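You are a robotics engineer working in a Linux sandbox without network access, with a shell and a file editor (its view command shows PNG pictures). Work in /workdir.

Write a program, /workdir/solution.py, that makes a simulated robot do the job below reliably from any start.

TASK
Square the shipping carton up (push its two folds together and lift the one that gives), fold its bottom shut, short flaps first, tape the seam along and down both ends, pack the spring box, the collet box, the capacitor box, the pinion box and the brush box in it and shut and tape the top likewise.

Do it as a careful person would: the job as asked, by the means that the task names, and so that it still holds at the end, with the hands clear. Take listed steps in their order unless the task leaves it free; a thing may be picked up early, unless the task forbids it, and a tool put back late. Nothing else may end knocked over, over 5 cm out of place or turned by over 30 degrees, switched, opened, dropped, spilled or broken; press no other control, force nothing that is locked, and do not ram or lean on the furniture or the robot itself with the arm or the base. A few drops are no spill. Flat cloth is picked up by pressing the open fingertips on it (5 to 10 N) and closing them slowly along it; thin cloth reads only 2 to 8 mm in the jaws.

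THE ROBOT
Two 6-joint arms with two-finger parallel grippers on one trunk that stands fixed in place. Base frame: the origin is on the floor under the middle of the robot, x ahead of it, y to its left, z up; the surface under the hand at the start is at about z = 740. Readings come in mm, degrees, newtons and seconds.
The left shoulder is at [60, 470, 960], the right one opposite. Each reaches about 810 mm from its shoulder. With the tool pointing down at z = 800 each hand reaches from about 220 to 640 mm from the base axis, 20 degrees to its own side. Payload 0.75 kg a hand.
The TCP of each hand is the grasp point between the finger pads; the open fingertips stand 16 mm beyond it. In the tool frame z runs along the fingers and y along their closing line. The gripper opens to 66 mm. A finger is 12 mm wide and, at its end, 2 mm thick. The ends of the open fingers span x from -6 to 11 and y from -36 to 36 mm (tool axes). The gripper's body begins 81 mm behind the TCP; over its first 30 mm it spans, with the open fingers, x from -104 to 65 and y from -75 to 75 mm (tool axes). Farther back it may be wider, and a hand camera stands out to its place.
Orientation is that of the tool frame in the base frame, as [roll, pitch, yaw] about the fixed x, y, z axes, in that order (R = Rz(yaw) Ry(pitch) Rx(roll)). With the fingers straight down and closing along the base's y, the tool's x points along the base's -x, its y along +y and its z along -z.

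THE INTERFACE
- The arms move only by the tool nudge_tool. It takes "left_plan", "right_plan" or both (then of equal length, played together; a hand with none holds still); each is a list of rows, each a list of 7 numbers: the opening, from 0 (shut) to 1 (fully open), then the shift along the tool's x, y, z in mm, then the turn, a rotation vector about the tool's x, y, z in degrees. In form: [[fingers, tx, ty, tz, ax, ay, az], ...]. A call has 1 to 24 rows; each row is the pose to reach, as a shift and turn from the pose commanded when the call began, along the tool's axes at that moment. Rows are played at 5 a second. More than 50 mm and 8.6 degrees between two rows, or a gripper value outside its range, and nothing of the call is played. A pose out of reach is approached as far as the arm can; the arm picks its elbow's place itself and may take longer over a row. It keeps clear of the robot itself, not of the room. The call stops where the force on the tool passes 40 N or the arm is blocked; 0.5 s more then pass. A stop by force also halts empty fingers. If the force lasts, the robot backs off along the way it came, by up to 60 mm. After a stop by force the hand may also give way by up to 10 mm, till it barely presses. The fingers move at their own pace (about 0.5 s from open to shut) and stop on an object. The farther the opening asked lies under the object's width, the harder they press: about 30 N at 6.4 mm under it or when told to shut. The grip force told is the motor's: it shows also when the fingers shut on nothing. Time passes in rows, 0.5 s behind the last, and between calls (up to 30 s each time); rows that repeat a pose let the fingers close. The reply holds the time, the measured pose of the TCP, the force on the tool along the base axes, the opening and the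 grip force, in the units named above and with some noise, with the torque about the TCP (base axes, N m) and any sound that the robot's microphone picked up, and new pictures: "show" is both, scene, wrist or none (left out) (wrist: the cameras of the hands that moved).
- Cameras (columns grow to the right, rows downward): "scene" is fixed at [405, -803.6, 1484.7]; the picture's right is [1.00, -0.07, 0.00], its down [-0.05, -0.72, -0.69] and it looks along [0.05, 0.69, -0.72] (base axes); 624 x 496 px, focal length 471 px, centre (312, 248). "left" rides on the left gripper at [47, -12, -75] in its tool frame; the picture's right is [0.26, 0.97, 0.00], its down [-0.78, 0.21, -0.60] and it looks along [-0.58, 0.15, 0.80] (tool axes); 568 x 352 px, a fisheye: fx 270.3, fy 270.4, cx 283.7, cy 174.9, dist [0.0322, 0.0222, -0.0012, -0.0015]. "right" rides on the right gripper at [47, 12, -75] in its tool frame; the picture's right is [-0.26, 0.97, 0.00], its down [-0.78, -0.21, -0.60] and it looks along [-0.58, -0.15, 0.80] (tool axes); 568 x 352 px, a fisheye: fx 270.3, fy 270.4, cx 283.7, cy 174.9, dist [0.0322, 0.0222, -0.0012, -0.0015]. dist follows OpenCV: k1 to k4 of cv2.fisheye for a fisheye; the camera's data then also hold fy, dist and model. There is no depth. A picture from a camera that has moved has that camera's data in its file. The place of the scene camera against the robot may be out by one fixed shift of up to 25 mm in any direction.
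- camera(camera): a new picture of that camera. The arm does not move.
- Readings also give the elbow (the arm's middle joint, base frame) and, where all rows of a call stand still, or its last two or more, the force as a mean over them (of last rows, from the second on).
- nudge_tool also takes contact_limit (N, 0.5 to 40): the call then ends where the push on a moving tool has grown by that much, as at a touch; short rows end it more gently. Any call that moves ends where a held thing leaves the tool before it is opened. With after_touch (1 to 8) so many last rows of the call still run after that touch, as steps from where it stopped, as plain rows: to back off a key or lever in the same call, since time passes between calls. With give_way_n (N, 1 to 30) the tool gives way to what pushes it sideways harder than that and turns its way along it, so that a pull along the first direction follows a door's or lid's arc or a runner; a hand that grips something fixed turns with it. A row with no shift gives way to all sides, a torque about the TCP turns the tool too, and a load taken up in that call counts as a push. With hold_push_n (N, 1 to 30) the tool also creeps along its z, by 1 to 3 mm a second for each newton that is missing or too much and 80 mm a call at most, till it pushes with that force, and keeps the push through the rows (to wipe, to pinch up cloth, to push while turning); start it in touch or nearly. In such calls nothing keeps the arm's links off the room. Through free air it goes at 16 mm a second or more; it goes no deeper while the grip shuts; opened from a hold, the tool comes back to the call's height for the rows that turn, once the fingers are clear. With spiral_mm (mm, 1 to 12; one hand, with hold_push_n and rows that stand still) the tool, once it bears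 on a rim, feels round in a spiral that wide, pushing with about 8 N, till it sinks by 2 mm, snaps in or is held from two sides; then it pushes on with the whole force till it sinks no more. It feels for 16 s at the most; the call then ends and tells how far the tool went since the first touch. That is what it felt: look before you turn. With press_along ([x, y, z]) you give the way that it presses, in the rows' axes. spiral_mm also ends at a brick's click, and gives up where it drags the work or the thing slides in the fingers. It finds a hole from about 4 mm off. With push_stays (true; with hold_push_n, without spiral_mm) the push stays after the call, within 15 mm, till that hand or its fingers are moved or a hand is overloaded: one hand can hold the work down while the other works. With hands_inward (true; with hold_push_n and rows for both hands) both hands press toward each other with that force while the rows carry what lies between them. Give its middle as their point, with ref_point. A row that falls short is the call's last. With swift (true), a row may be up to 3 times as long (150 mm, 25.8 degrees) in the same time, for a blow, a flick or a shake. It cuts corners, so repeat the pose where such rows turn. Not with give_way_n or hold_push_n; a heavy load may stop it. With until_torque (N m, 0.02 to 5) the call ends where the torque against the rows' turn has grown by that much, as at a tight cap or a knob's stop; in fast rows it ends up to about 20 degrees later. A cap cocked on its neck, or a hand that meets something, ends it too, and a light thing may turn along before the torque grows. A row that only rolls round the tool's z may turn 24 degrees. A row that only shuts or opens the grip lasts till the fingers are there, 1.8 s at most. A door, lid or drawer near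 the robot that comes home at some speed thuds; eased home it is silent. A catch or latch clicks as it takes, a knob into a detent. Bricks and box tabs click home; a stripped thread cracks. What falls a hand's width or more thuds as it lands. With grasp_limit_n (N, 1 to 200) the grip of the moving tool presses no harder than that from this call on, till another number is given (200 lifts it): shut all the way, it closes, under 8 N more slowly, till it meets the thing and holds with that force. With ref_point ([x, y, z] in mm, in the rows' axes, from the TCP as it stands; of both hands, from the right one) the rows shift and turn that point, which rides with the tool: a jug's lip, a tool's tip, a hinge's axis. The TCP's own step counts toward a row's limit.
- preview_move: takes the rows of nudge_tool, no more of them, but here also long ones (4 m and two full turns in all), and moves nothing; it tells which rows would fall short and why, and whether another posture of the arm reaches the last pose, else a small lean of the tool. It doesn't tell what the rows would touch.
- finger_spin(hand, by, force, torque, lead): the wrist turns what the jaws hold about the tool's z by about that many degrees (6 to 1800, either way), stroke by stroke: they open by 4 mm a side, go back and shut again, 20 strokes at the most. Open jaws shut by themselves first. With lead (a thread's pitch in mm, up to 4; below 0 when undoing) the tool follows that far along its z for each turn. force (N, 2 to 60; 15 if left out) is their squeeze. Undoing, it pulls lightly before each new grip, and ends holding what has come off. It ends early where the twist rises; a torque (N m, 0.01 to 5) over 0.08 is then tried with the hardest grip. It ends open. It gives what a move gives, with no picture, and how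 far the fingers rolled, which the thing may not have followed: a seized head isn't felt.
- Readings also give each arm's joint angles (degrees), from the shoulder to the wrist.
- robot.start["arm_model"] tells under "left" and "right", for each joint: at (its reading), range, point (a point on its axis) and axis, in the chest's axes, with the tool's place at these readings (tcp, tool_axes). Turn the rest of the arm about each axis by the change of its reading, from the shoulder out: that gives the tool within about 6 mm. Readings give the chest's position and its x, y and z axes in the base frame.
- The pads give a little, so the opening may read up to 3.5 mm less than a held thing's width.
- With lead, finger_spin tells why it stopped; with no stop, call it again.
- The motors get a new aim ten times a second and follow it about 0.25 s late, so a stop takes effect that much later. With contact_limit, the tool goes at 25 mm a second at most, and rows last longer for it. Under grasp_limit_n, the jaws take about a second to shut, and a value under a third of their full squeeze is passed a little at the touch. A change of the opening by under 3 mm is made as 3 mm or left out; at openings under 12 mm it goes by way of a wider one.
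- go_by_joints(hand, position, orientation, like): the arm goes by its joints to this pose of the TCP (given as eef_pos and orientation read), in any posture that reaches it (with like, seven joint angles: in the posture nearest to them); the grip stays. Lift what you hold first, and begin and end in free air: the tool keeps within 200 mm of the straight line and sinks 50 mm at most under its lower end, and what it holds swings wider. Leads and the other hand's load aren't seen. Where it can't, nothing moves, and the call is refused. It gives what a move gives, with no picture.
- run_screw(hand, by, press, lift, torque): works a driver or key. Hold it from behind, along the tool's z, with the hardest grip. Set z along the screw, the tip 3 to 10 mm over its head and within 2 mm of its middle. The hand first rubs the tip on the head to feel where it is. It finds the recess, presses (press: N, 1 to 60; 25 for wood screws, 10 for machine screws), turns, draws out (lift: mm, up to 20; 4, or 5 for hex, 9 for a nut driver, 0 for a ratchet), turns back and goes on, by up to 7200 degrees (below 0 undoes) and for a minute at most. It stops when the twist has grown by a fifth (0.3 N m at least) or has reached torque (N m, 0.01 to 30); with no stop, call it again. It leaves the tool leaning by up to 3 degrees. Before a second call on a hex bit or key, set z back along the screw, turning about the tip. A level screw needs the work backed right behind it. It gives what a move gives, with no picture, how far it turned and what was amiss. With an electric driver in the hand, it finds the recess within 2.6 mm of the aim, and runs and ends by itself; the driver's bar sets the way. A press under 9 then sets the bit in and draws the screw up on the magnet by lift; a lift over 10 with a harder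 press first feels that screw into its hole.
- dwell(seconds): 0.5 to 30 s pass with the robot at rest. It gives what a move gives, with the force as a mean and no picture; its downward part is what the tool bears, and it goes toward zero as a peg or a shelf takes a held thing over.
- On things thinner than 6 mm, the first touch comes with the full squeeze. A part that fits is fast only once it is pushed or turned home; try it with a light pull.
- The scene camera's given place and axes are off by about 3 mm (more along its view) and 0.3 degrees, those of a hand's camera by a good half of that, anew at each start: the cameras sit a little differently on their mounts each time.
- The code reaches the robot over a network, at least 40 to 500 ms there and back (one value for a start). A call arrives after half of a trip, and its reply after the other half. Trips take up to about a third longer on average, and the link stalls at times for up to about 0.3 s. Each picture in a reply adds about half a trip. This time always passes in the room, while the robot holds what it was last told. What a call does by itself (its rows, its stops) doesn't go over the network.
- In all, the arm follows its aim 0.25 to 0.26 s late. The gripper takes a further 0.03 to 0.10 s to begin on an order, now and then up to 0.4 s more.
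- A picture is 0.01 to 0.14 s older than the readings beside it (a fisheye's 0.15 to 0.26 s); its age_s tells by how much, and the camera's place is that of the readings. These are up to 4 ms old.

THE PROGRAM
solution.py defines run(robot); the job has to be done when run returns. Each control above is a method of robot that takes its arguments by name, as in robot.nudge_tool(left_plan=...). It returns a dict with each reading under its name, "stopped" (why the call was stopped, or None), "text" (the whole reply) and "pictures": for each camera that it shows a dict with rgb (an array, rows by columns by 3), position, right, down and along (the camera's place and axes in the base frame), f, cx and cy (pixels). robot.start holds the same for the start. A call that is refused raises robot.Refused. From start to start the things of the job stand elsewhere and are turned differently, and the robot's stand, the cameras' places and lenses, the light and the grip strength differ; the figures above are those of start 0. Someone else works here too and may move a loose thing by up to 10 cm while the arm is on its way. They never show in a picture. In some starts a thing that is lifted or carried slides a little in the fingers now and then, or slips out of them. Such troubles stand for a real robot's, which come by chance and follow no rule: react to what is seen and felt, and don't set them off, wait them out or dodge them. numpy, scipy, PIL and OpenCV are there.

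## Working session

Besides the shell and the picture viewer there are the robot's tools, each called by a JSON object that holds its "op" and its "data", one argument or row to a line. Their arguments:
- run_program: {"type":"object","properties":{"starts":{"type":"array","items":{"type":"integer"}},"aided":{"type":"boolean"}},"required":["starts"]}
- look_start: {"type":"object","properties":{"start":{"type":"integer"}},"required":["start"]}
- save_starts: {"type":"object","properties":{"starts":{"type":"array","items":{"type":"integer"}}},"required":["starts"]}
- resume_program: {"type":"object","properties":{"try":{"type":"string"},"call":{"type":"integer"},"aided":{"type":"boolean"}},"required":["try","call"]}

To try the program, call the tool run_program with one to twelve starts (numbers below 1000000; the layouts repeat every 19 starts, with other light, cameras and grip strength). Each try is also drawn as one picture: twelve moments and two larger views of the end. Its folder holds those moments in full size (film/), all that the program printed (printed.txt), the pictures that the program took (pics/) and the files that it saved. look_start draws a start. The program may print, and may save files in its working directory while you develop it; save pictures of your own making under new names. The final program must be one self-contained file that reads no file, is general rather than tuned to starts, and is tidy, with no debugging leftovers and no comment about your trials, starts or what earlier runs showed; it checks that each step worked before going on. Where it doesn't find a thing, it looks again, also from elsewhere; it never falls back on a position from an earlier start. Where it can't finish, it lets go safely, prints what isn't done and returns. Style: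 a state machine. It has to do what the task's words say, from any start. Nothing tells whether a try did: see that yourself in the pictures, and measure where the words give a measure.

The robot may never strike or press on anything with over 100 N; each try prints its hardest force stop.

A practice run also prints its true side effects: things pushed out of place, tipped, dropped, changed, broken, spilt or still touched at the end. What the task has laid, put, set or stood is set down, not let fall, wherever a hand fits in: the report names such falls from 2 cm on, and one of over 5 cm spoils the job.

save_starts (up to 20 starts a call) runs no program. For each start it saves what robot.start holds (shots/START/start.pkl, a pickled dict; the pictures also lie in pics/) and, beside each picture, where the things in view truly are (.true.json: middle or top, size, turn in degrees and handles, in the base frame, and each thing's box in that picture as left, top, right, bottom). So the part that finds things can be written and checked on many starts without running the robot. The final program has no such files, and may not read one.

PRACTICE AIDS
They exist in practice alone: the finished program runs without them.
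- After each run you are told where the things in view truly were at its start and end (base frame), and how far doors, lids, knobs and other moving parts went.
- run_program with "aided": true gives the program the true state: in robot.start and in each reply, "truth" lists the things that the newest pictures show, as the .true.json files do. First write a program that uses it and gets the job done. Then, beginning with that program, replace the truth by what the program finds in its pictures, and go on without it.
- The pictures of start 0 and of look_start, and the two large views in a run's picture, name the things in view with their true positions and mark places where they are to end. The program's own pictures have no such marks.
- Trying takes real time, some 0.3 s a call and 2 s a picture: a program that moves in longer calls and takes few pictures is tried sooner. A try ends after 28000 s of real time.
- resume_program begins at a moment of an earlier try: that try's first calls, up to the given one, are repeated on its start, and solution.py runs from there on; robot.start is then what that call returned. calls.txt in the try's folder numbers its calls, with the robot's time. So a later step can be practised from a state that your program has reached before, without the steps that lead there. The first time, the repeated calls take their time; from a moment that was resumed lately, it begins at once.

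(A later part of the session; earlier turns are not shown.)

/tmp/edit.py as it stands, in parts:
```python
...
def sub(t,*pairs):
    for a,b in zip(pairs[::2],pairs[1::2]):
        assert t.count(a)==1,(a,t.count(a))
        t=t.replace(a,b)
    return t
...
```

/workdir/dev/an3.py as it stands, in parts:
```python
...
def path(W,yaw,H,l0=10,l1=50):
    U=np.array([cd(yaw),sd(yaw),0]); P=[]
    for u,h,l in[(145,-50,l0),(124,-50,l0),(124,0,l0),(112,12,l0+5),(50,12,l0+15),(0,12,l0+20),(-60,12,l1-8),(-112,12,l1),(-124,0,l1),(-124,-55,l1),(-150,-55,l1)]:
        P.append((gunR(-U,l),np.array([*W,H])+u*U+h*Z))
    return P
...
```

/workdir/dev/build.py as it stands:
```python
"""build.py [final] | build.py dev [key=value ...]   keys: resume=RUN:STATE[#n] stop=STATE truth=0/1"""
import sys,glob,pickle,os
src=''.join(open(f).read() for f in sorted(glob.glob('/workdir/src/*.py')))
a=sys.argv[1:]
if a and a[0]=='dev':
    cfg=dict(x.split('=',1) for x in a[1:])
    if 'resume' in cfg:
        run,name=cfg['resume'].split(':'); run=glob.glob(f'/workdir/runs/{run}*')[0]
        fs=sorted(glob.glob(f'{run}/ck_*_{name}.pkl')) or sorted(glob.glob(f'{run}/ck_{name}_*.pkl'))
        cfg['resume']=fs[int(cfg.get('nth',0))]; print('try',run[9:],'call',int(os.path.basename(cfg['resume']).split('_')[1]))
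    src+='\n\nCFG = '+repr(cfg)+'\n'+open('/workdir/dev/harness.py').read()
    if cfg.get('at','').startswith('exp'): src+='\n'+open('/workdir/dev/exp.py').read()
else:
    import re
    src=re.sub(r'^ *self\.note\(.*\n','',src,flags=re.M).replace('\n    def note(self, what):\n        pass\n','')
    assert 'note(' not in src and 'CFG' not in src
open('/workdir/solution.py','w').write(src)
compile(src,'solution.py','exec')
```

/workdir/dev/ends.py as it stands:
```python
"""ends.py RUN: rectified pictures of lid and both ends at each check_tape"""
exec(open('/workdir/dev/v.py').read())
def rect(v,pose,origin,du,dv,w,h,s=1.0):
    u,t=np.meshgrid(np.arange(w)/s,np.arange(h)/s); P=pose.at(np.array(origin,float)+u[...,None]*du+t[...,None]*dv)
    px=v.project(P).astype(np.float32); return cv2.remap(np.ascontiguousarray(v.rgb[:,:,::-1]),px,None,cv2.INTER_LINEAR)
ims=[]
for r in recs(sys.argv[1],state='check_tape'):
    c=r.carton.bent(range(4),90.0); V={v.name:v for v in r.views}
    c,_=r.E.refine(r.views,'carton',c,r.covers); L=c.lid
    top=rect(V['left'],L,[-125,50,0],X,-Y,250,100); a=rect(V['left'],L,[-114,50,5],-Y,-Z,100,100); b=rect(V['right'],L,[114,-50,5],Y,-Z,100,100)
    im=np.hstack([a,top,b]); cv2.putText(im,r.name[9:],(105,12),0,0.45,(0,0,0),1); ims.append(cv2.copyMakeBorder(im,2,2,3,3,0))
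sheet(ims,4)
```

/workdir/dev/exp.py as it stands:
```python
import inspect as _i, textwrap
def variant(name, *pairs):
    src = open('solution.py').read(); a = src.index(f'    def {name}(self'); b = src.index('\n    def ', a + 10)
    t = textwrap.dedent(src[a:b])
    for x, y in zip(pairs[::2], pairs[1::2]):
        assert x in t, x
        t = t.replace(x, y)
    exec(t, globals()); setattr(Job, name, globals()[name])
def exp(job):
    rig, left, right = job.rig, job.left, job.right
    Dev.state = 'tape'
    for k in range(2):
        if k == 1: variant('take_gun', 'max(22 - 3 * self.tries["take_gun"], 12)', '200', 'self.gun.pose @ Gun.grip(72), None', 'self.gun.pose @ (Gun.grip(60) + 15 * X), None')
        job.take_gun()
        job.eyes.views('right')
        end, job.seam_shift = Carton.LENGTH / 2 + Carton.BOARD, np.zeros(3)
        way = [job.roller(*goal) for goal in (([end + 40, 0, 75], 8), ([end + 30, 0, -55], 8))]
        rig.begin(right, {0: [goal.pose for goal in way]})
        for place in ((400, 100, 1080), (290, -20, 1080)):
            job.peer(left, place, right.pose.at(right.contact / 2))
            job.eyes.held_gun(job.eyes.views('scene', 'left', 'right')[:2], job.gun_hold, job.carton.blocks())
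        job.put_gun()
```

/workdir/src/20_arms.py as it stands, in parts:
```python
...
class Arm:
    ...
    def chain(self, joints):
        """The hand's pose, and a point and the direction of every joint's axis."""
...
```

```bash
cd /workdir; python - <<'E'
import sys; sys.path.insert(0,'/workdir/dev'); from ed import F
F('20').sub('''        hand, points, ways = self.chain(joints)
        weights''','''        hand, points, _ = self.chain(joints)
        weights''')
E
python dev/build.py dev
```

```text
(no output)
```

{"op": "run_program", "data": {
  "starts": [78,79,81,83,84,86,94,95,96,99,101,104],
  "aided": true
}}

```text
start 78: the program ran to its end; ended at 2213 s after 820 calls; force stops 0; side effects: none; picture: runs/112_start78/film.png
truly, at the start (base frame, mm): shipping carton middle [418.0, -123.0, 742.0], turned -68.0 degrees; spring box middle [561.0, 24.0, 753.0], turned -179.0 degrees; shipping carton inside top [379.0, -138.0, 818.0], turned -68.0 degrees; collet box middle [368.0, 153.0, 755.0], turned -89.0 degrees; capacitor box middle [404.0, 54.0, 756.0], turned 13.0 degrees; pinion box middle [285.0, 187.0, 758.0], turned 83.0 degrees; brush box middle [524.0, 211.0, 752.0], turned -101.0 degrees; shipping carton left bottom flap middle [328.0, -121.0, 748.0], turned to 0.0 degrees (shut 90.0, open 0.0); shipping carton front bottom flap middle [338.0, -155.0, 742.0], turned to 0.0 degrees (shut 90.0, open 0.0); shipping carton left wall middle [405.0, -90.0, 748.0], turned to 2.0 degrees (shut 90.0, open 0.0); shipping carton left top flap middle [481.0, -59.0, 748.0], turned to 0.0 degrees (shut 90.0, open 0.0); shipping carton front top flap middle [498.0, -90.0, 742.0], turned to 0.0 degrees (shut 90.0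, open 0.0); shipping carton back bottom flap middle [394.0, -294.0, 751.0], turned to 0.0 degrees (shut 90.0, open 0.0); shipping carton back wall middle [474.0, -262.0, 751.0], turned to 178.0 degrees (shut 90.0, open 0.0); shipping carton right bottom flap middle [411.0, -325.0, 744.0], turned to -0.0 degrees (shut 90.0, open 0.0); shipping carton right wall middle [487.0, -295.0, 744.0], turned to 2.0 degrees (shut 90.0, open 0.0)
truly, at the end (base frame, mm): shipping carton middle [500.0, -92.0, 790.0], turned -43.0 degrees; shipping carton inside top [448.0, -148.0, 748.0], turned -43.0 degrees
truly, parts that move: shipping carton left bottom flap turns from 90 (shut) to 0 (open) degrees: 0 at the start, -2 to 146.3 on the way, 89.7 at the end; shipping carton front bottom flap turns from 90 (shut) to 0 (open) degrees: 0 at the start, -1.5 to 90.3 on the way, 90 at the end; shipping carton left wall turns from 90 (shut) to 0 (open) degrees: 2 at the start, 2 to 135 on the way, 87.6 at the end; shipping carton left top flap turns from 90 (shut) to 0 (open) degrees: 0 at the start, -1.9 to 142.5 on the way, 90 at the end; shipping carton front top flap turns from 90 (shut) to 0 (open) degrees: 0 at the start, -100.3 to 90.3 on the way, 90.3 at the end; shipping carton back bottom flap turns from 90 (shut) to 0 (open) degrees: 0 at the start, -7.5 to 90.3 on the way, 90 at the end; shipping carton back wall turns from 90 (shut) to 0 (open) degrees: 178 at the start, 45 to 178 on the way, 92.4 at the end; shipping carton right bottom flap turns from 90 (shut) to 0 (open) degrees: -0 at the start, -3.4 to 146.6 on the way, 89.7 at the end
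The carton is packed, shut and taped.
end r=1759 cpu=84

start 79: the program ran to its end; ended at 1769 s after 707 calls; force stops 0; side effects: none; picture: runs/112_start79/film.png
truly, at the start (base frame, mm): spring box middle [297.0, 55.0, 753.0], turned -163.0 degrees; shipping carton inside top [404.0, -99.0, 818.0], turned -85.0 degrees; collet box middle [335.0, 126.0, 755.0], turned -9.0 degrees; capacitor box middle [292.0, -123.0, 756.0], turned 103.0 degrees; pinion box middle [427.0, 126.0, 758.0], turned 165.0 degrees; brush box middle [501.0, 121.0, 752.0], turned 69.0 degrees; shipping carton back bottom flap middle [373.0, -252.0, 751.0], turned to 0.0 degrees (shut 90.0, open 0.0); shipping carton front bottom flap middle [360.0, -103.0, 742.0], turned to 0.0 degrees (shut 90.0, open 0.0); shipping carton left bottom flap middle [361.0, -68.0, 748.0], turned to 0.0 degrees (shut 90.0, open 0.0); shipping carton back wall middle [459.0, -245.0, 751.0], turned to 178.0 degrees (shut 90.0, open 0.0); shipping carton right bottom flap middle [380.0, -287.0, 744.0], turned to -0.0 degrees (shut 90.0, open 0.0); shipping carton left wall middle [443.0, -61.0, 748.0], turned to 2.0 degrees (shut 90.0, open 0.0); shipping carton right wall middle [462.0, -280.0, 744.0], turned to 2.0 degrees (shut 90.0, open 0.0); shipping carton back top flap middle [545.0, -237.0, 751.0], turned to 0.0 degrees (shut 90.0, open 0.0); shipping carton front top flap middle [532.0, -88.0, 742.0], turned to 0.0 degrees (shut 90.0, open 0.0); shipping carton left top flap middle [525.0, -53.0, 748.0], turned to 0.0 degrees (shut 90.0, open 0.0)
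truly, at the end (base frame, mm): shipping carton middle [400.0, -227.0, 864.0], turned -43.0 degrees; spring box middle [297.0, 55.0, 753.0], turned -163.0 degrees; shipping carton inside top [453.0, -171.0, 906.0], turned -43.0 degrees; collet box middle [335.0, 126.0, 755.0], turned -9.0 degrees; capacitor box middle [353.0, 221.0, 756.0], turned 0.0 degrees; pinion box middle [431.0, 203.0, 758.0], turned 165.0 degrees; brush box middle [501.0, 121.0, 752.0], turned 69.0 degrees; shipping carton front bottom flap middle [427.0, -199.0, 912.0], turned to 90.2 degrees (shut 90.0, open 0.0)
truly, parts that move: shipping carton back bottom flap turns from 90 (shut) to 0 (open) degrees: 0 at the start, -12.2 to 90.3 on the way, 90.3 at the end; shipping carton front bottom flap turns from 90 (shut) to 0 (open) degrees: 0 at the start, -5.4 to 90.3 on the way, 90.2 at the end; shipping carton left bottom flap turns from 90 (shut) to 0 (open) degrees: 0 at the start, -2.1 to 142.4 on the way, 90 at the end; shipping carton back wall turns from 90 (shut) to 0 (open) degrees: 178 at the start, 48 to 178 on the way, 92.5 at the end; shipping carton right bottom flap turns from 90 (shut) to 0 (open) degrees: -0 at the start, -0.6 to 145.9 on the way, 90 at the end; shipping carton left wall turns from 90 (shut) to 0 (open) degrees: 2 at the start, 2 to 132 on the way, 87.5 at the end; shipping carton right wall turns from 90 (shut) to 0 (open) degrees: 2 at the start, 2 to 132 on the way, 87.5 at the end; shipping carton back top flap turns from 90 (shut) to 0 (open) degrees: 0 at the start, -0.6 to 3.3 on the way, 1 at the end
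clear: the fingers have missed the pinion box
check_tape: the tape is not whole
check_tape: the tape is not whole
check_tape: the tape is not whole
check_tape: the tape is not whole
check_tape: the tape is not whole
Giving up at 'take_gun': the bottom is not shut and taped; the spring box is not packed; the collet box is not packed; the capacitor box is 
end r=1531 cpu=42

start 81: the program ran to its end; ended at 1977 s after 833 calls; force stops 0; side effects: none; picture: runs/112_start81/film.png
truly, at the start (base frame, mm): shipping carton middle [411.0, -121.0, 742.0], turned -48.0 degrees; spring box middle [374.0, 194.0, 753.0], turned 61.0 degrees; shipping carton inside top [380.0, -150.0, 818.0], turned -48.0 degrees; collet box middle [292.0, 251.0, 755.0], turned -73.0 degrees; capacitor box middle [305.0, 105.0, 756.0], turned 89.0 degrees; pinion box middle [607.0, 109.0, 758.0], turned -51.0 degrees; brush box middle [522.0, 89.0, 752.0], turned -60.0 degrees; shipping carton front bottom flap middle [347.0, -179.0, 742.0], turned to 0.0 degrees (shut 90.0, open 0.0); shipping carton back bottom flap middle [448.0, -290.0, 751.0], turned to 0.0 degrees (shut 90.0, open 0.0); shipping carton left bottom flap middle [326.0, -151.0, 748.0], turned to 0.0 degrees (shut 90.0, open 0.0); shipping carton back wall middle [512.0, -232.0, 751.0], turned to 178.0 degrees (shut 90.0, open 0.0); shipping carton left wall middle [387.0, -95.0, 748.0], turned to 2.0 degrees (shut 90.0, open 0.0); shipping carton front top flap middle [474.0, -63.0, 742.0], turned to 0.0 degrees (shut 90.0, open 0.0); shipping carton left top flap middle [448.0, -40.0, 748.0], turned to 0.0 degrees (shut 90.0, open 0.0); shipping carton back top flap middle [576.0, -174.0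, 751.0], turned to 0.0 degrees (shut 90.0, open 0.0); red tape gun middle [508.0, -457.0, 769.0], turned 22.0 degrees
truly, at the end (base frame, mm): shipping carton middle [487.0, -101.0, 790.0], turned -42.0 degrees; shipping carton inside top [435.0, -157.0, 748.0], turned -42.0 degrees
truly, parts that move: shipping carton front bottom flap turns from 90 (shut) to 0 (open) degrees: 0 at the start, -0.7 to 90.3 on the way, 90 at the end; shipping carton back bottom flap turns from 90 (shut) to 0 (open) degrees: 0 at the start, -5 to 90.3 on the way, 90 at the end; shipping carton left bottom flap turns from 90 (shut) to 0 (open) degrees: 0 at the start, -1.1 to 142.2 on the way, 89.7 at the end; shipping carton back wall turns from 90 (shut) to 0 (open) degrees: 178 at the start, 45 to 178 on the way, 91.7 at the end; shipping carton left wall turns from 90 (shut) to 0 (open) degrees: 2 at the start, 2 to 135 on the way, 88.3 at the end; shipping carton front top flap turns from 90 (shut) to 0 (open) degrees: 0 at the start, -110 to 90.4 on the way, 90.3 at the end; shipping carton left top flap turns from 90 (shut) to 0 (open) degrees: 0 at the start, -4 to 142.5 on the way, 90 at the end; shipping carton back top flap turns from 90 (shut) to 0 (open) degrees: 0 at the start, -99.3 to 90.3 on the way, 90.1 at the end
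The carton is packed, shut and taped.
end r=1675 cpu=79

start 83: the program ran to its end; ended at 2102 s after 833 calls; force stops 0; side effects: none; picture: runs/112_start83/film.png
truly, at the start (base frame, mm): shipping carton middle [470.0, -199.0, 742.0], turned -113.0 degrees; spring box middle [345.0, 177.0, 753.0], turned -82.0 degrees; shipping carton inside top [431.0, -183.0, 818.0], turned -113.0 degrees; collet box middle [399.0, 8.0, 755.0], turned -98.0 degrees; capacitor box middle [473.0, 25.0, 756.0], turned -100.0 degrees; pinion box middle [307.0, 87.0, 758.0], turned -149.0 degrees; brush box middle [564.0, -21.0, 752.0], turned -151.0 degrees; shipping carton back wall middle [412.0, -338.0, 751.0], turned to 178.0 degrees (shut 90.0, open 0.0); shipping carton back top flap middle [492.0, -371.0, 751.0], turned to 0.0 degrees (shut 90.0, open 0.0); shipping carton back bottom flap middle [332.0, -304.0, 751.0], turned to 0.0 degrees (shut 90.0, open 0.0); shipping carton front top flap middle [549.0, -232.0, 742.0], turned to 0.0 degrees (shut 90.0, open 0.0); shipping carton left wall middle [483.0, -167.0, 748.0], turned to 2.0 degrees (shut 90.0, open 0.0); shipping carton right bottom flap middle [322.0, -338.0, 744.0], turned to -0.0 degrees (shut 90.0, open 0.0); shipping carton left top flap middle [559.0, -198.0, 748.0], turned to 0.0 degrees (shut 90.0, open 0.0); shipping carton front bottom flap middle [390.0, -166.0, 742.0], turned to 0.0 degrees (shut 90.0, open 0.0); shipping carton left bottom flap middle [407.0, -135.0, 748.0], turned to 0.0 degrees (shut 90.0, open 0.0)
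truly, at the end (base frame, mm): shipping carton middle [505.0, -96.0, 790.0], turned -47.0 degrees; shipping carton inside top [449.0, -149.0, 748.0], turned -47.0 degrees
truly, parts that move: shipping carton back wall turns from 90 (shut) to 0 (open) degrees: 178 at the start, 49.1 to 178 on the way, 92.5 at the end; shipping carton back top flap turns from 90 (shut) to 0 (open) degrees: 0 at the start, -96.8 to 90.3 on the way, 90.1 at the end; shipping carton back bottom flap turns from 90 (shut) to 0 (open) degrees: 0 at the start, -8.3 to 90.3 on the way, 90 at the end; shipping carton front top flap turns from 90 (shut) to 0 (open) degrees: 0 at the start, -89.6 to 90.3 on the way, 90.3 at the end; shipping carton left wall turns from 90 (shut) to 0 (open) degrees: 2 at the start, 2 to 130.9 on the way, 87.5 at the end; shipping carton right bottom flap turns from 90 (shut) to 0 (open) degrees: -0 at the start, -0.1 to 145.4 on the way, 89.7 at the end; shipping carton left top flap turns from 90 (shut) to 0 (open) degrees: 0 at the start, 0 to 142.5 on the way, 90 at the end; shipping carton front bottom flap turns from 90 (shut) to 0 (open) degrees: 0 at the start, -3.9 to 90.3 on the way, 90 at the end
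clear: the fingers have missed the capacitor box
The carton is packed, shut and taped.
end r=1700 cpu=78

start 84: the program ran to its end; ended at 2172 s after 866 calls; force stops 0; side effects: none; picture: runs/112_start84/film.png
truly, at the start (base frame, mm): spring box middle [289.0, 111.0, 753.0], turned -153.0 degrees; shipping carton inside top [461.0, -147.0, 818.0], turned -84.0 degrees; collet box middle [384.0, 300.0, 755.0], turned -1.0 degrees; capacitor box middle [406.0, 57.0, 756.0], turned -128.0 degrees; pinion box middle [396.0, 176.0, 758.0], turned 40.0 degrees; brush box middle [547.0, 176.0, 752.0], turned -16.0 degrees; shipping carton left bottom flap middle [418.0, -116.0, 748.0], turned to 0.0 degrees (shut 90.0, open 0.0); shipping carton front bottom flap middle [417.0, -151.0, 742.0], turned to 0.0 degrees (shut 90.0, open 0.0); shipping carton left wall middle [500.0, -108.0, 748.0], turned to 2.0 degrees (shut 90.0, open 0.0); shipping carton back bottom flap middle [432.0, -300.0, 751.0], turned to 0.0 degrees (shut 90.0, open 0.0); shipping carton back wall middle [518.0, -292.0, 751.0], turned to 178.0 degrees (shut 90.0, open 0.0); shipping carton left top flap middle [582.0, -99.0, 748.0], turned to 0.0 degrees (shut 90.0, open 0.0)
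truly, at the end (base frame, mm): shipping carton middle [488.0, -98.0, 790.0], turned -42.0 degrees; shipping carton inside top [437.0, -155.0, 748.0], turned -42.0 degrees
truly, parts that move: shipping carton left bottom flap turns from 90 (shut) to 0 (open) degrees: 0 at the start, 0 to 142.8 on the way, 89.7 at the end; shipping carton front bottom flap turns from 90 (shut) to 0 (open) degrees: 0 at the start, -1.5 to 90.3 on the way, 90 at the end; shipping carton left wall turns from 90 (shut) to 0 (open) degrees: 2 at the start, 2 to 135 on the way, 87.5 at the end; shipping carton back bottom flap turns from 90 (shut) to 0 (open) degrees: 0 at the start, -7.6 to 90.4 on the way, 90 at the end; shipping carton back wall turns from 90 (shut) to 0 (open) degrees: 178 at the start, 45 to 178 on the way, 92.5 at the end; shipping carton left top flap turns from 90 (shut) to 0 (open) degrees: 0 at the start, -0.3 to 142.5 on the way, 90 at the end; shipping carton right wall turns from 90 (shut) to 0 (open) degrees: 2 at the start, 2 to 135 on the way, 87.5 at the end; shipping carton front top flap turns from 90 (shut) to 0 (open) degrees: 0 at the start, -88.6 to 90.4 on the way, 90.3 at the end
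pack: the fingers have missed the brush box
The carton is packed, shut and taped.
end r=1710 cpu=87

start 86: the program ran to its end; ended at 1978 s after 798 calls; force stops 0; side effects: none; picture: runs/112_start86/film.png
truly, at the start (base frame, mm): shipping carton middle [471.0, -106.0, 742.0], turned -86.0 degrees; spring box middle [365.0, 93.0, 753.0], turned -57.0 degrees; shipping carton inside top [429.0, -108.0, 818.0], turned -86.0 degrees; collet box middle [280.0, 202.0, 755.0], turned -97.0 degrees; capacitor box middle [365.0, 192.0, 756.0], turned -81.0 degrees; pinion box middle [465.0, 216.0, 758.0], turned 149.0 degrees; brush box middle [578.0, 66.0, 752.0], turned 164.0 degrees; shipping carton left bottom flap middle [387.0, -76.0, 748.0], turned to 0.0 degrees (shut 90.0, open 0.0); shipping carton front bottom flap middle [385.0, -111.0, 742.0], turned to 0.0 degrees (shut 90.0, open 0.0); shipping carton back bottom flap middle [395.0, -261.0, 751.0], turned to 0.0 degrees (shut 90.0, open 0.0); shipping carton left wall middle [469.0, -71.0, 748.0], turned to 2.0 degrees (shut 90.0, open 0.0); shipping carton right bottom flap middle [401.0, -296.0, 744.0], turned to -0.0 degrees (shut 90.0, open 0.0); shipping carton back wall middle [481.0, -255.0, 751.0], turned to 178.0 degrees (shut 90.0, open 0.0); shipping carton left top flap middle [551.0, -65.0, 748.0], turned to 0.0 degrees (shut 90.0, open 0.0); shipping carton front top flap middle [558.0, -100.0, 742.0], turned to 0.0 degrees (shut 90.0, open 0.0); shipping carton back top flap middle [567.0, -250.0, 751.0], turned to 0.0 degrees (shut 90.0, open 0.0)
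truly, at the end (base frame, mm): shipping carton middle [478.0, -102.0, 790.0], turned -38.0 degrees; shipping carton inside top [431.0, -162.0, 748.0], turned -38.0 degrees
truly, parts that move: shipping carton left bottom flap turns from 90 (shut) to 0 (open) degrees: 0 at the start, -3.8 to 141.5 on the way, 89.7 at the end; shipping carton front bottom flap turns from 90 (shut) to 0 (open) degrees: 0 at the start, -2.3 to 90.3 on the way, 90 at the end; shipping carton back bottom flap turns from 90 (shut) to 0 (open) degrees: 0 at the start, -8.8 to 90.3 on the way, 90 at the end; shipping carton left wall turns from 90 (shut) to 0 (open) degrees: 2 at the start, 2 to 135 on the way, 89.5 at the end; shipping carton right bottom flap turns from 90 (shut) to 0 (open) degrees: -0 at the start, -4.2 to 143.7 on the way, 89.7 at the end; shipping carton back wall turns from 90 (shut) to 0 (open) degrees: 178 at the start, 45 to 178 on the way, 90.5 at the end; shipping carton left top flap turns from 90 (shut) to 0 (open) degrees: 0 at the start, -1.8 to 142.5 on the way, 90 at the end; shipping carton front top flap turns from 90 (shut) to 0 (open) degrees: 0 at the start, -92.3 to 90.3 on the way, 90.3 at the end
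The carton is packed, shut and taped.
end r=1640 cpu=79

start 94: the program ran to its end; ended at 2059 s after 838 calls; force stops 0; side effects: none; picture: runs/112_start94/film.png
truly, at the start (base frame, mm): shipping carton middle [463.0, -45.0, 742.0], turned -90.0 degrees; spring box middle [440.0, 269.0, 753.0], turned -82.0 degrees; shipping carton inside top [421.0, -45.0, 818.0], turned -90.0 degrees; collet box middle [370.0, 283.0, 755.0], turned -106.0 degrees; capacitor box middle [462.0, 148.0, 756.0], turned -169.0 degrees; pinion box middle [515.0, 281.0, 758.0], turned -7.0 degrees; brush box middle [593.0, 277.0, 752.0], turned 98.0 degrees; shipping carton left bottom flap middle [381.0, -9.0, 748.0], turned to 0.0 degrees (shut 90.0, open 0.0); shipping carton front bottom flap middle [377.0, -44.0, 742.0], turned to 0.0 degrees (shut 90.0, open 0.0); shipping carton back bottom flap middle [376.0, -194.0, 751.0], turned to 0.0 degrees (shut 90.0, open 0.0); shipping carton left wall middle [463.0, -10.0, 748.0], turned to 2.0 degrees (shut 90.0, open 0.0); shipping carton right bottom flap middle [380.0, -229.0, 744.0], turned to -0.0 degrees (shut 90.0, open 0.0); shipping carton left top flap middle [546.0, -10.0, 748.0], turned to 0.0 degrees (shut 90.0, open 0.0); shipping carton back wall middle [463.0, -195.0, 751.0], turned to 178.0 degrees (shut 90.0, open 0.0); shipping carton right wall middle [462.0, -230.0, 744.0], turned to 2.0 degrees (shut 90.0, open 0.0); shipping carton front top flap middle [550.0, -45.0, 742.0], turned to 0.0 degrees (shut 90.0, open 0.0)
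truly, at the end (base frame, mm): shipping carton middle [511.0, -106.0, 790.0], turned -47.0 degrees; shipping carton inside top [455.0, -159.0, 748.0], turned -47.0 degrees
truly, parts that move: shipping carton left bottom flap turns from 90 (shut) to 0 (open) degrees: 0 at the start, -3.7 to 141 on the way, 89.7 at the end; shipping carton front bottom flap turns from 90 (shut) to 0 (open) degrees: 0 at the start, -2.3 to 90.3 on the way, 90 at the end; shipping carton back bottom flap turns from 90 (shut) to 0 (open) degrees: 0 at the start, -5.7 to 90.4 on the way, 90 at the end; shipping carton left wall turns from 90 (shut) to 0 (open) degrees: 2 at the start, 2 to 135 on the way, 88 at the end; shipping carton right bottom flap turns from 90 (shut) to 0 (open) degrees: -0 at the start, -3.6 to 144 on the way, 89.7 at the end; shipping carton left top flap turns from 90 (shut) to 0 (open) degrees: 0 at the start, -2.3 to 142.5 on the way, 90 at the end; shipping carton back wall turns from 90 (shut) to 0 (open) degrees: 178 at the start, 45 to 178 on the way, 92 at the end; shipping carton right wall turns from 90 (shut) to 0 (open) degrees: 2 at the start, 2 to 135 on the way, 88 at the end
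pack: the fingers have missed the collet box
The carton is packed, shut and taped.
end r=1740 cpu=88

start 95: the program ran to its end; ended at 2305 s after 897 calls; force stops 0; side effects: none; picture: runs/112_start95/film.png
truly, at the start (base frame, mm): shipping carton middle [422.0, -254.0, 742.0], turned -56.0 degrees; spring box middle [583.0, 19.0, 753.0], turned 175.0 degrees; shipping carton inside top [387.0, -278.0, 818.0], turned -56.0 degrees; collet box middle [509.0, 152.0, 755.0], turned 123.0 degrees; capacitor box middle [377.0, 64.0, 756.0], turned 170.0 degrees; pinion box middle [358.0, 172.0, 758.0], turned -117.0 degrees; brush box middle [491.0, -15.0, 752.0], turned 129.0 degrees; shipping carton back bottom flap middle [433.0, -427.0, 751.0], turned to 0.0 degrees (shut 90.0, open 0.0); shipping carton front bottom flap middle [350.0, -302.0, 742.0], turned to 0.0 degrees (shut 90.0, open 0.0); shipping carton back wall middle [505.0, -379.0, 751.0], turned to 178.0 degrees (shut 90.0, open 0.0); shipping carton left bottom flap middle [334.0, -271.0, 748.0], turned to 0.0 degrees (shut 90.0, open 0.0); shipping carton left wall middle [402.0, -225.0, 748.0], turned to 2.0 degrees (shut 90.0, open 0.0); shipping carton back top flap middle [577.0, -331.0, 751.0], turned to 0.0 degrees (shut 90.0, open 0.0); shipping carton front top flap middle [494.0, -206.0, 742.0], turned to 0.0 degrees (shut 90.0, open 0.0); shipping carton left top flap middle [471.0, -179.0, 748.0], turned to 0.0 degrees (shut 90.0, open 0.0); red tape gun middle [607.0, -597.0, 769.0], turned 5.0 degrees
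truly, at the end (base frame, mm): shipping carton middle [510.0, -94.0, 790.0], turned -41.0 degrees; shipping carton inside top [460.0, -152.0, 748.0], turned -41.0 degrees
truly, parts that move: shipping carton back bottom flap turns from 90 (shut) to 0 (open) degrees: 0 at the start, -7 to 90.4 on the way, 90.1 at the end; shipping carton front bottom flap turns from 90 (shut) to 0 (open) degrees: 0 at the start, -0.3 to 90.3 on the way, 90 at the end; shipping carton back wall turns from 90 (shut) to 0 (open) degrees: 178 at the start, 45 to 178 on the way, 92 at the end; shipping carton left bottom flap turns from 90 (shut) to 0 (open) degrees: 0 at the start, -3.5 to 142.6 on the way, 89.7 at the end; shipping carton left wall turns from 90 (shut) to 0 (open) degrees: 2 at the start, 2 to 135 on the way, 88 at the end; shipping carton back top flap turns from 90 (shut) to 0 (open) degrees: 0 at the start, -102.4 to 90.3 on the way, 90.1 at the end; shipping carton front top flap turns from 90 (shut) to 0 (open) degrees: 0 at the start, -88.6 to 90.4 on the way, 90.3 at the end; shipping carton left top flap turns from 90 (shut) to 0 (open) degrees: 0 at the start, -0.2 to 142.5 on the way, 90 at the end
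pack: the fingers have missed the capacitor box
The carton is packed, shut and taped.
end r=1850 cpu=82

start 96: the program ran to its end; ended at 2031 s after 848 calls; force stops 0; side effects: none; picture: runs/112_start96/film.png
truly, at the start (base frame, mm): shipping carton middle [499.0, -151.0, 742.0], turned -73.0 degrees; spring box middle [354.0, 261.0, 753.0], turned -102.0 degrees; shipping carton inside top [458.0, -163.0, 818.0], turned -73.0 degrees; collet box middle [385.0, 162.0, 755.0], turned -50.0 degrees; capacitor box middle [387.0, 47.0, 756.0], turned 134.0 degrees; pinion box middle [475.0, 183.0, 758.0], turned 106.0 degrees; brush box middle [551.0, 96.0, 752.0], turned -33.0 degrees; shipping carton left bottom flap middle [410.0, -141.0, 748.0], turned to 0.0 degrees (shut 90.0, open 0.0); shipping carton front bottom flap middle [416.0, -176.0, 742.0], turned to 0.0 degrees (shut 90.0, open 0.0); shipping carton left wall middle [489.0, -117.0, 748.0], turned to 2.0 degrees (shut 90.0, open 0.0); shipping carton back bottom flap middle [458.0, -319.0, 751.0], turned to 0.0 degrees (shut 90.0, open 0.0); shipping carton right bottom flap middle [472.0, -352.0, 744.0], turned to -0.0 degrees (shut 90.0, open 0.0); shipping carton back wall middle [541.0, -295.0, 751.0], turned to 178.0 degrees (shut 90.0, open 0.0); shipping carton left top flap middle [568.0, -94.0, 748.0], turned to 0.0 degrees (shut 90.0, open 0.0); shipping carton front top flap middle [581.0, -127.0, 742.0], turned to 0.0 degrees (shut 90.0, open 0.0); shipping carton right wall middle [551.0, -329.0, 744.0], turned to 2.0 degrees (shut 90.0, open 0.0)
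truly, at the end (base frame, mm): shipping carton middle [504.0, -112.0, 790.0], turned -45.0 degrees; shipping carton inside top [450.0, -166.0, 748.0], turned -45.0 degrees
truly, parts that move: shipping carton left bottom flap turns from 90 (shut) to 0 (open) degrees: 0 at the start, -0.9 to 142.9 on the way, 89.7 at the end; shipping carton front bottom flap turns from 90 (shut) to 0 (open) degrees: 0 at the start, -1.9 to 90.3 on the way, 90 at the end; shipping carton left wall turns from 90 (shut) to 0 (open) degrees: 2 at the start, 2 to 135 on the way, 88.4 at the end; shipping carton back bottom flap turns from 90 (shut) to 0 (open) degrees: 0 at the start, -4.3 to 90.3 on the way, 90 at the end; shipping carton right bottom flap turns from 90 (shut) to 0 (open) degrees: -0 at the start, -3.8 to 144.1 on the way, 89.7 at the end; shipping carton back wall turns from 90 (shut) to 0 (open) degrees: 178 at the start, 45 to 178 on the way, 91.6 at the end; shipping carton left top flap turns from 90 (shut) to 0 (open) degrees: 0 at the start, -1.8 to 142.5 on the way, 90 at the end; shipping carton front top flap turns from 90 (shut) to 0 (open) degrees: 0 at the start, -88.8 to 90.3 on the way, 90.3 at the end
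pack: the fingers have missed the spring box
The carton is packed, shut and taped.
end r=1724 cpu=82

start 99: the program ran to its end; ended at 2556 s after 1029 calls; force stops 1, the hardest at 40 N; side effects: none; picture: runs/112_start99/film.png
truly, at the start (base frame, mm): spring box middle [531.0, 99.0, 753.0], turned -130.0 degrees; shipping carton inside top [429.0, -190.0, 818.0], turned -95.0 degrees; collet box middle [452.0, 55.0, 755.0], turned 92.0 degrees; capacitor box middle [357.0, 45.0, 756.0], turned 25.0 degrees; pinion box middle [302.0, -49.0, 758.0], turned 63.0 degrees; brush box middle [323.0, 176.0, 752.0], turned -115.0 degrees; shipping carton back bottom flap middle [373.0, -336.0, 751.0], turned to 0.0 degrees (shut 90.0, open 0.0); shipping carton back wall middle [459.0, -343.0, 751.0], turned to 178.0 degrees (shut 90.0, open 0.0); shipping carton right bottom flap middle [374.0, -371.0, 744.0], turned to -0.0 degrees (shut 90.0, open 0.0); shipping carton right wall middle [456.0, -378.0, 744.0], turned to 2.0 degrees (shut 90.0, open 0.0); shipping carton back top flap middle [545.0, -350.0, 751.0], turned to 0.0 degrees (shut 90.0, open 0.0); shipping carton right top flap middle [538.0, -384.0, 744.0], turned to -0.0 degrees (shut 90.0, open 0.0); shipping carton front bottom flap middle [385.0, -186.0, 742.0], turned to 0.0 degrees (shut 90.0, open 0.0); shipping carton left bottom flap middle [392.0, -151.0, 748.0], turned to 0.0 degrees (shut 90.0, open 0.0); shipping carton left wall middle [474.0, -158.0, 748.0], turned to 2.0 degrees (shut 90.0, open 0.0); shipping carton front top flap middle [557.0, -200.0, 742.0], turned to 0.0 degrees (shut 90.0, open 0.0)
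truly, at the end (base frame, mm): shipping carton middle [485.0, -106.0, 790.0], turned -46.0 degrees; shipping carton inside top [430.0, -160.0, 748.0], turned -46.0 degrees; red tape gun middle [467.0, -599.0, 769.0], turned 19.0 degrees
truly, parts that move: shipping carton back bottom flap turns from 90 (shut) to 0 (open) degrees: 0 at the start, -5.7 to 90.3 on the way, 90 at the end; shipping carton back wall turns from 90 (shut) to 0 (open) degrees: 178 at the start, 45 to 178 on the way, 91.6 at the end; shipping carton right bottom flap turns from 90 (shut) to 0 (open) degrees: -0 at the start, -2.7 to 145.3 on the way, 89.7 at the end; shipping carton right wall turns from 90 (shut) to 0 (open) degrees: 2 at the start, 2 to 135 on the way, 88.4 at the end; shipping carton back top flap turns from 90 (shut) to 0 (open) degrees: 0 at the start, -97.1 to 90.3 on the way, 90.1 at the end; shipping carton right top flap turns from 90 (shut) to 0 (open) degrees: -0 at the start, -0 to 145 on the way, 90 at the end; shipping carton front bottom flap turns from 90 (shut) to 0 (open) degrees: 0 at the start, -1.5 to 90.3 on the way, 90 at the end; shipping carton left bottom flap turns from 90 (shut) to 0 (open) degrees: 0 at the start, -1.5 to 142.5 on the way, 89.7 at the end
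clear: the brush box is not where it was
clear: the brush box is not where it was
clear: the brush box is not where it was
clear: the brush box is not where it was
clear: the brush box is not as it was
clear: the fingers have missed the brush box
pack: the fingers have missed the collet box
!! STOP 668 stopped in row 2 (right hand): the force on the tool passed its limit at 40 N (the readings are from after the stop); the comman
pack: stopped in row 2 (right hand): the force on the tool passed its limit at 40 N (the readings are from after the stop); the commanded po
The carton is packed, shut and taped.
end r=1932 cpu=93

start 101: the program ran to its end; ended at 2256 s after 867 calls; force stops 0; side effects: none; picture: runs/112_start101/film.png
truly, at the start (base frame, mm): shipping carton middle [468.0, -57.0, 742.0], turned -81.0 degrees; spring box middle [525.0, 141.0, 753.0], turned -42.0 degrees; shipping carton inside top [426.0, -64.0, 818.0], turned -81.0 degrees; collet box middle [333.0, 118.0, 755.0], turned 95.0 degrees; capacitor box middle [486.0, 237.0, 756.0], turned -6.0 degrees; pinion box middle [308.0, 254.0, 758.0], turned 154.0 degrees; brush box middle [421.0, 142.0, 752.0], turned 155.0 degrees; shipping carton front bottom flap middle [382.0, -71.0, 742.0], turned to 0.0 degrees (shut 90.0, open 0.0); shipping carton left bottom flap middle [381.0, -35.0, 748.0], turned to 0.0 degrees (shut 90.0, open 0.0); shipping carton back bottom flap middle [406.0, -219.0, 751.0], turned to 0.0 degrees (shut 90.0, open 0.0); shipping carton right bottom flap middle [415.0, -253.0, 744.0], turned to -0.0 degrees (shut 90.0, open 0.0); shipping carton left wall middle [462.0, -22.0, 748.0], turned to 2.0 degrees (shut 90.0, open 0.0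); shipping carton back wall middle [491.0, -205.0, 751.0], turned to 178.0 degrees (shut 90.0, open 0.0); shipping carton right wall middle [497.0, -240.0, 744.0], turned to 2.0 degrees (shut 90.0, open 0.0); shipping carton left top flap middle [544.0, -9.0, 748.0], turned to 0.0 degrees (shut 90.0, open 0.0); shipping carton front top flap middle [553.0, -43.0, 742.0], turned to 0.0 degrees (shut 90.0, open 0.0)
truly, at the end (base frame, mm): shipping carton middle [492.0, -107.0, 790.0], turned -45.0 degrees; shipping carton inside top [438.0, -161.0, 748.0], turned -45.0 degrees
truly, parts that move: shipping carton front bottom flap turns from 90 (shut) to 0 (open) degrees: 0 at the start, -1 to 90.3 on the way, 90 at the end; shipping carton left bottom flap turns from 90 (shut) to 0 (open) degrees: 0 at the start, -1.2 to 142.9 on the way, 89.7 at the end; shipping carton back bottom flap turns from 90 (shut) to 0 (open) degrees: 0 at the start, -6.8 to 90.3 on the way, 90 at the end; shipping carton right bottom flap turns from 90 (shut) to 0 (open) degrees: -0 at the start, -4.3 to 144.8 on the way, 89.7 at the end; shipping carton left wall turns from 90 (shut) to 0 (open) degrees: 2 at the start, 2 to 135 on the way, 88.2 at the end; shipping carton back wall turns from 90 (shut) to 0 (open) degrees: 178 at the start, 45 to 178 on the way, 91.8 at the end; shipping carton right wall turns from 90 (shut) to 0 (open) degrees: 2 at the start, 2 to 135 on the way, 88.2 at the end; shipping carton left top flap turns from 90 (shut) to 0 (open) degrees: 0 at the start, -2.5 to 142.5 on the way, 90 at the end
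clear: the fingers have missed the collet box
The carton is packed, shut and taped.
end r=1750 cpu=84

start 104: the program ran to its end; ended at 2437 s after 878 calls; force stops 0; side effects: none; picture: runs/112_start104/film.png
truly, at the start (base frame, mm): shipping carton middle [452.0, -83.0, 742.0], turned -93.0 degrees; spring box middle [281.0, 104.0, 753.0], turned -96.0 degrees; shipping carton inside top [410.0, -80.0, 818.0], turned -93.0 degrees; collet box middle [345.0, 268.0, 755.0], turned 63.0 degrees; capacitor box middle [580.0, 114.0, 756.0], turned 108.0 degrees; pinion box middle [503.0, 182.0, 758.0], turned -7.0 degrees; brush box middle [401.0, 151.0, 752.0], turned 77.0 degrees; shipping carton front bottom flap middle [366.0, -78.0, 742.0], turned to 0.0 degrees (shut 90.0, open 0.0); shipping carton left bottom flap middle [372.0, -43.0, 748.0], turned to 0.0 degrees (shut 90.0, open 0.0); shipping carton back bottom flap middle [357.0, -227.0, 751.0], turned to 0.0 degrees (shut 90.0, open 0.0); shipping carton right bottom flap middle [359.0, -263.0, 744.0], turned to -0.0 degrees (shut 90.0, open 0.0); shipping carton left wall middle [454.0, -48.0, 748.0], turned to 2.0 degrees (shut 90.0, open 0.0); shipping carton back wall middle [443.0, -233.0, 751.0], turned to 178.0 degrees (shut 90.0, open 0.0); shipping carton left top flap middle [537.0, -53.0, 748.0], turned to 0.0 degrees (shut 90.0, open 0.0); shipping carton front top flap middle [538.0, -88.0, 742.0], turned to 0.0 degrees (shut 90.0, open 0.0); shipping carton back top flap middle [529.0, -238.0, 751.0], turned to 0.0 degrees (shut 90.0, open 0.0)
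truly, at the end (base frame, mm): shipping carton middle [487.0, -103.0, 790.0], turned -44.0 degrees; shipping carton inside top [433.0, -158.0, 748.0], turned -44.0 degrees
truly, parts that move: shipping carton front bottom flap turns from 90 (shut) to 0 (open) degrees: 0 at the start, -1.5 to 90.3 on the way, 90 at the end; shipping carton left bottom flap turns from 90 (shut) to 0 (open) degrees: 0 at the start, -1.4 to 142.4 on the way, 89.7 at the end; shipping carton back bottom flap turns from 90 (shut) to 0 (open) degrees: 0 at the start, -11.5 to 90.5 on the way, 90 at the end; shipping carton right bottom flap turns from 90 (shut) to 0 (open) degrees: -0 at the start, -3.3 to 144.9 on the way, 89.7 at the end; shipping carton left wall turns from 90 (shut) to 0 (open) degrees: 2 at the start, 2 to 135 on the way, 87.5 at the end; shipping carton back wall turns from 90 (shut) to 0 (open) degrees: 178 at the start, 45 to 178 on the way, 92.5 at the end; shipping carton left top flap turns from 90 (shut) to 0 (open) degrees: 0 at the start, 0 to 142.5 on the way, 90 at the end; shipping carton front top flap turns from 90 (shut) to 0 (open) degrees: 0 at the start, -112.7 to 90.3 on the way, 90.3 at the end
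pack: the fingers have missed the capacitor box
The carton is packed, shut and taped.
end r=1889 cpu=84
```

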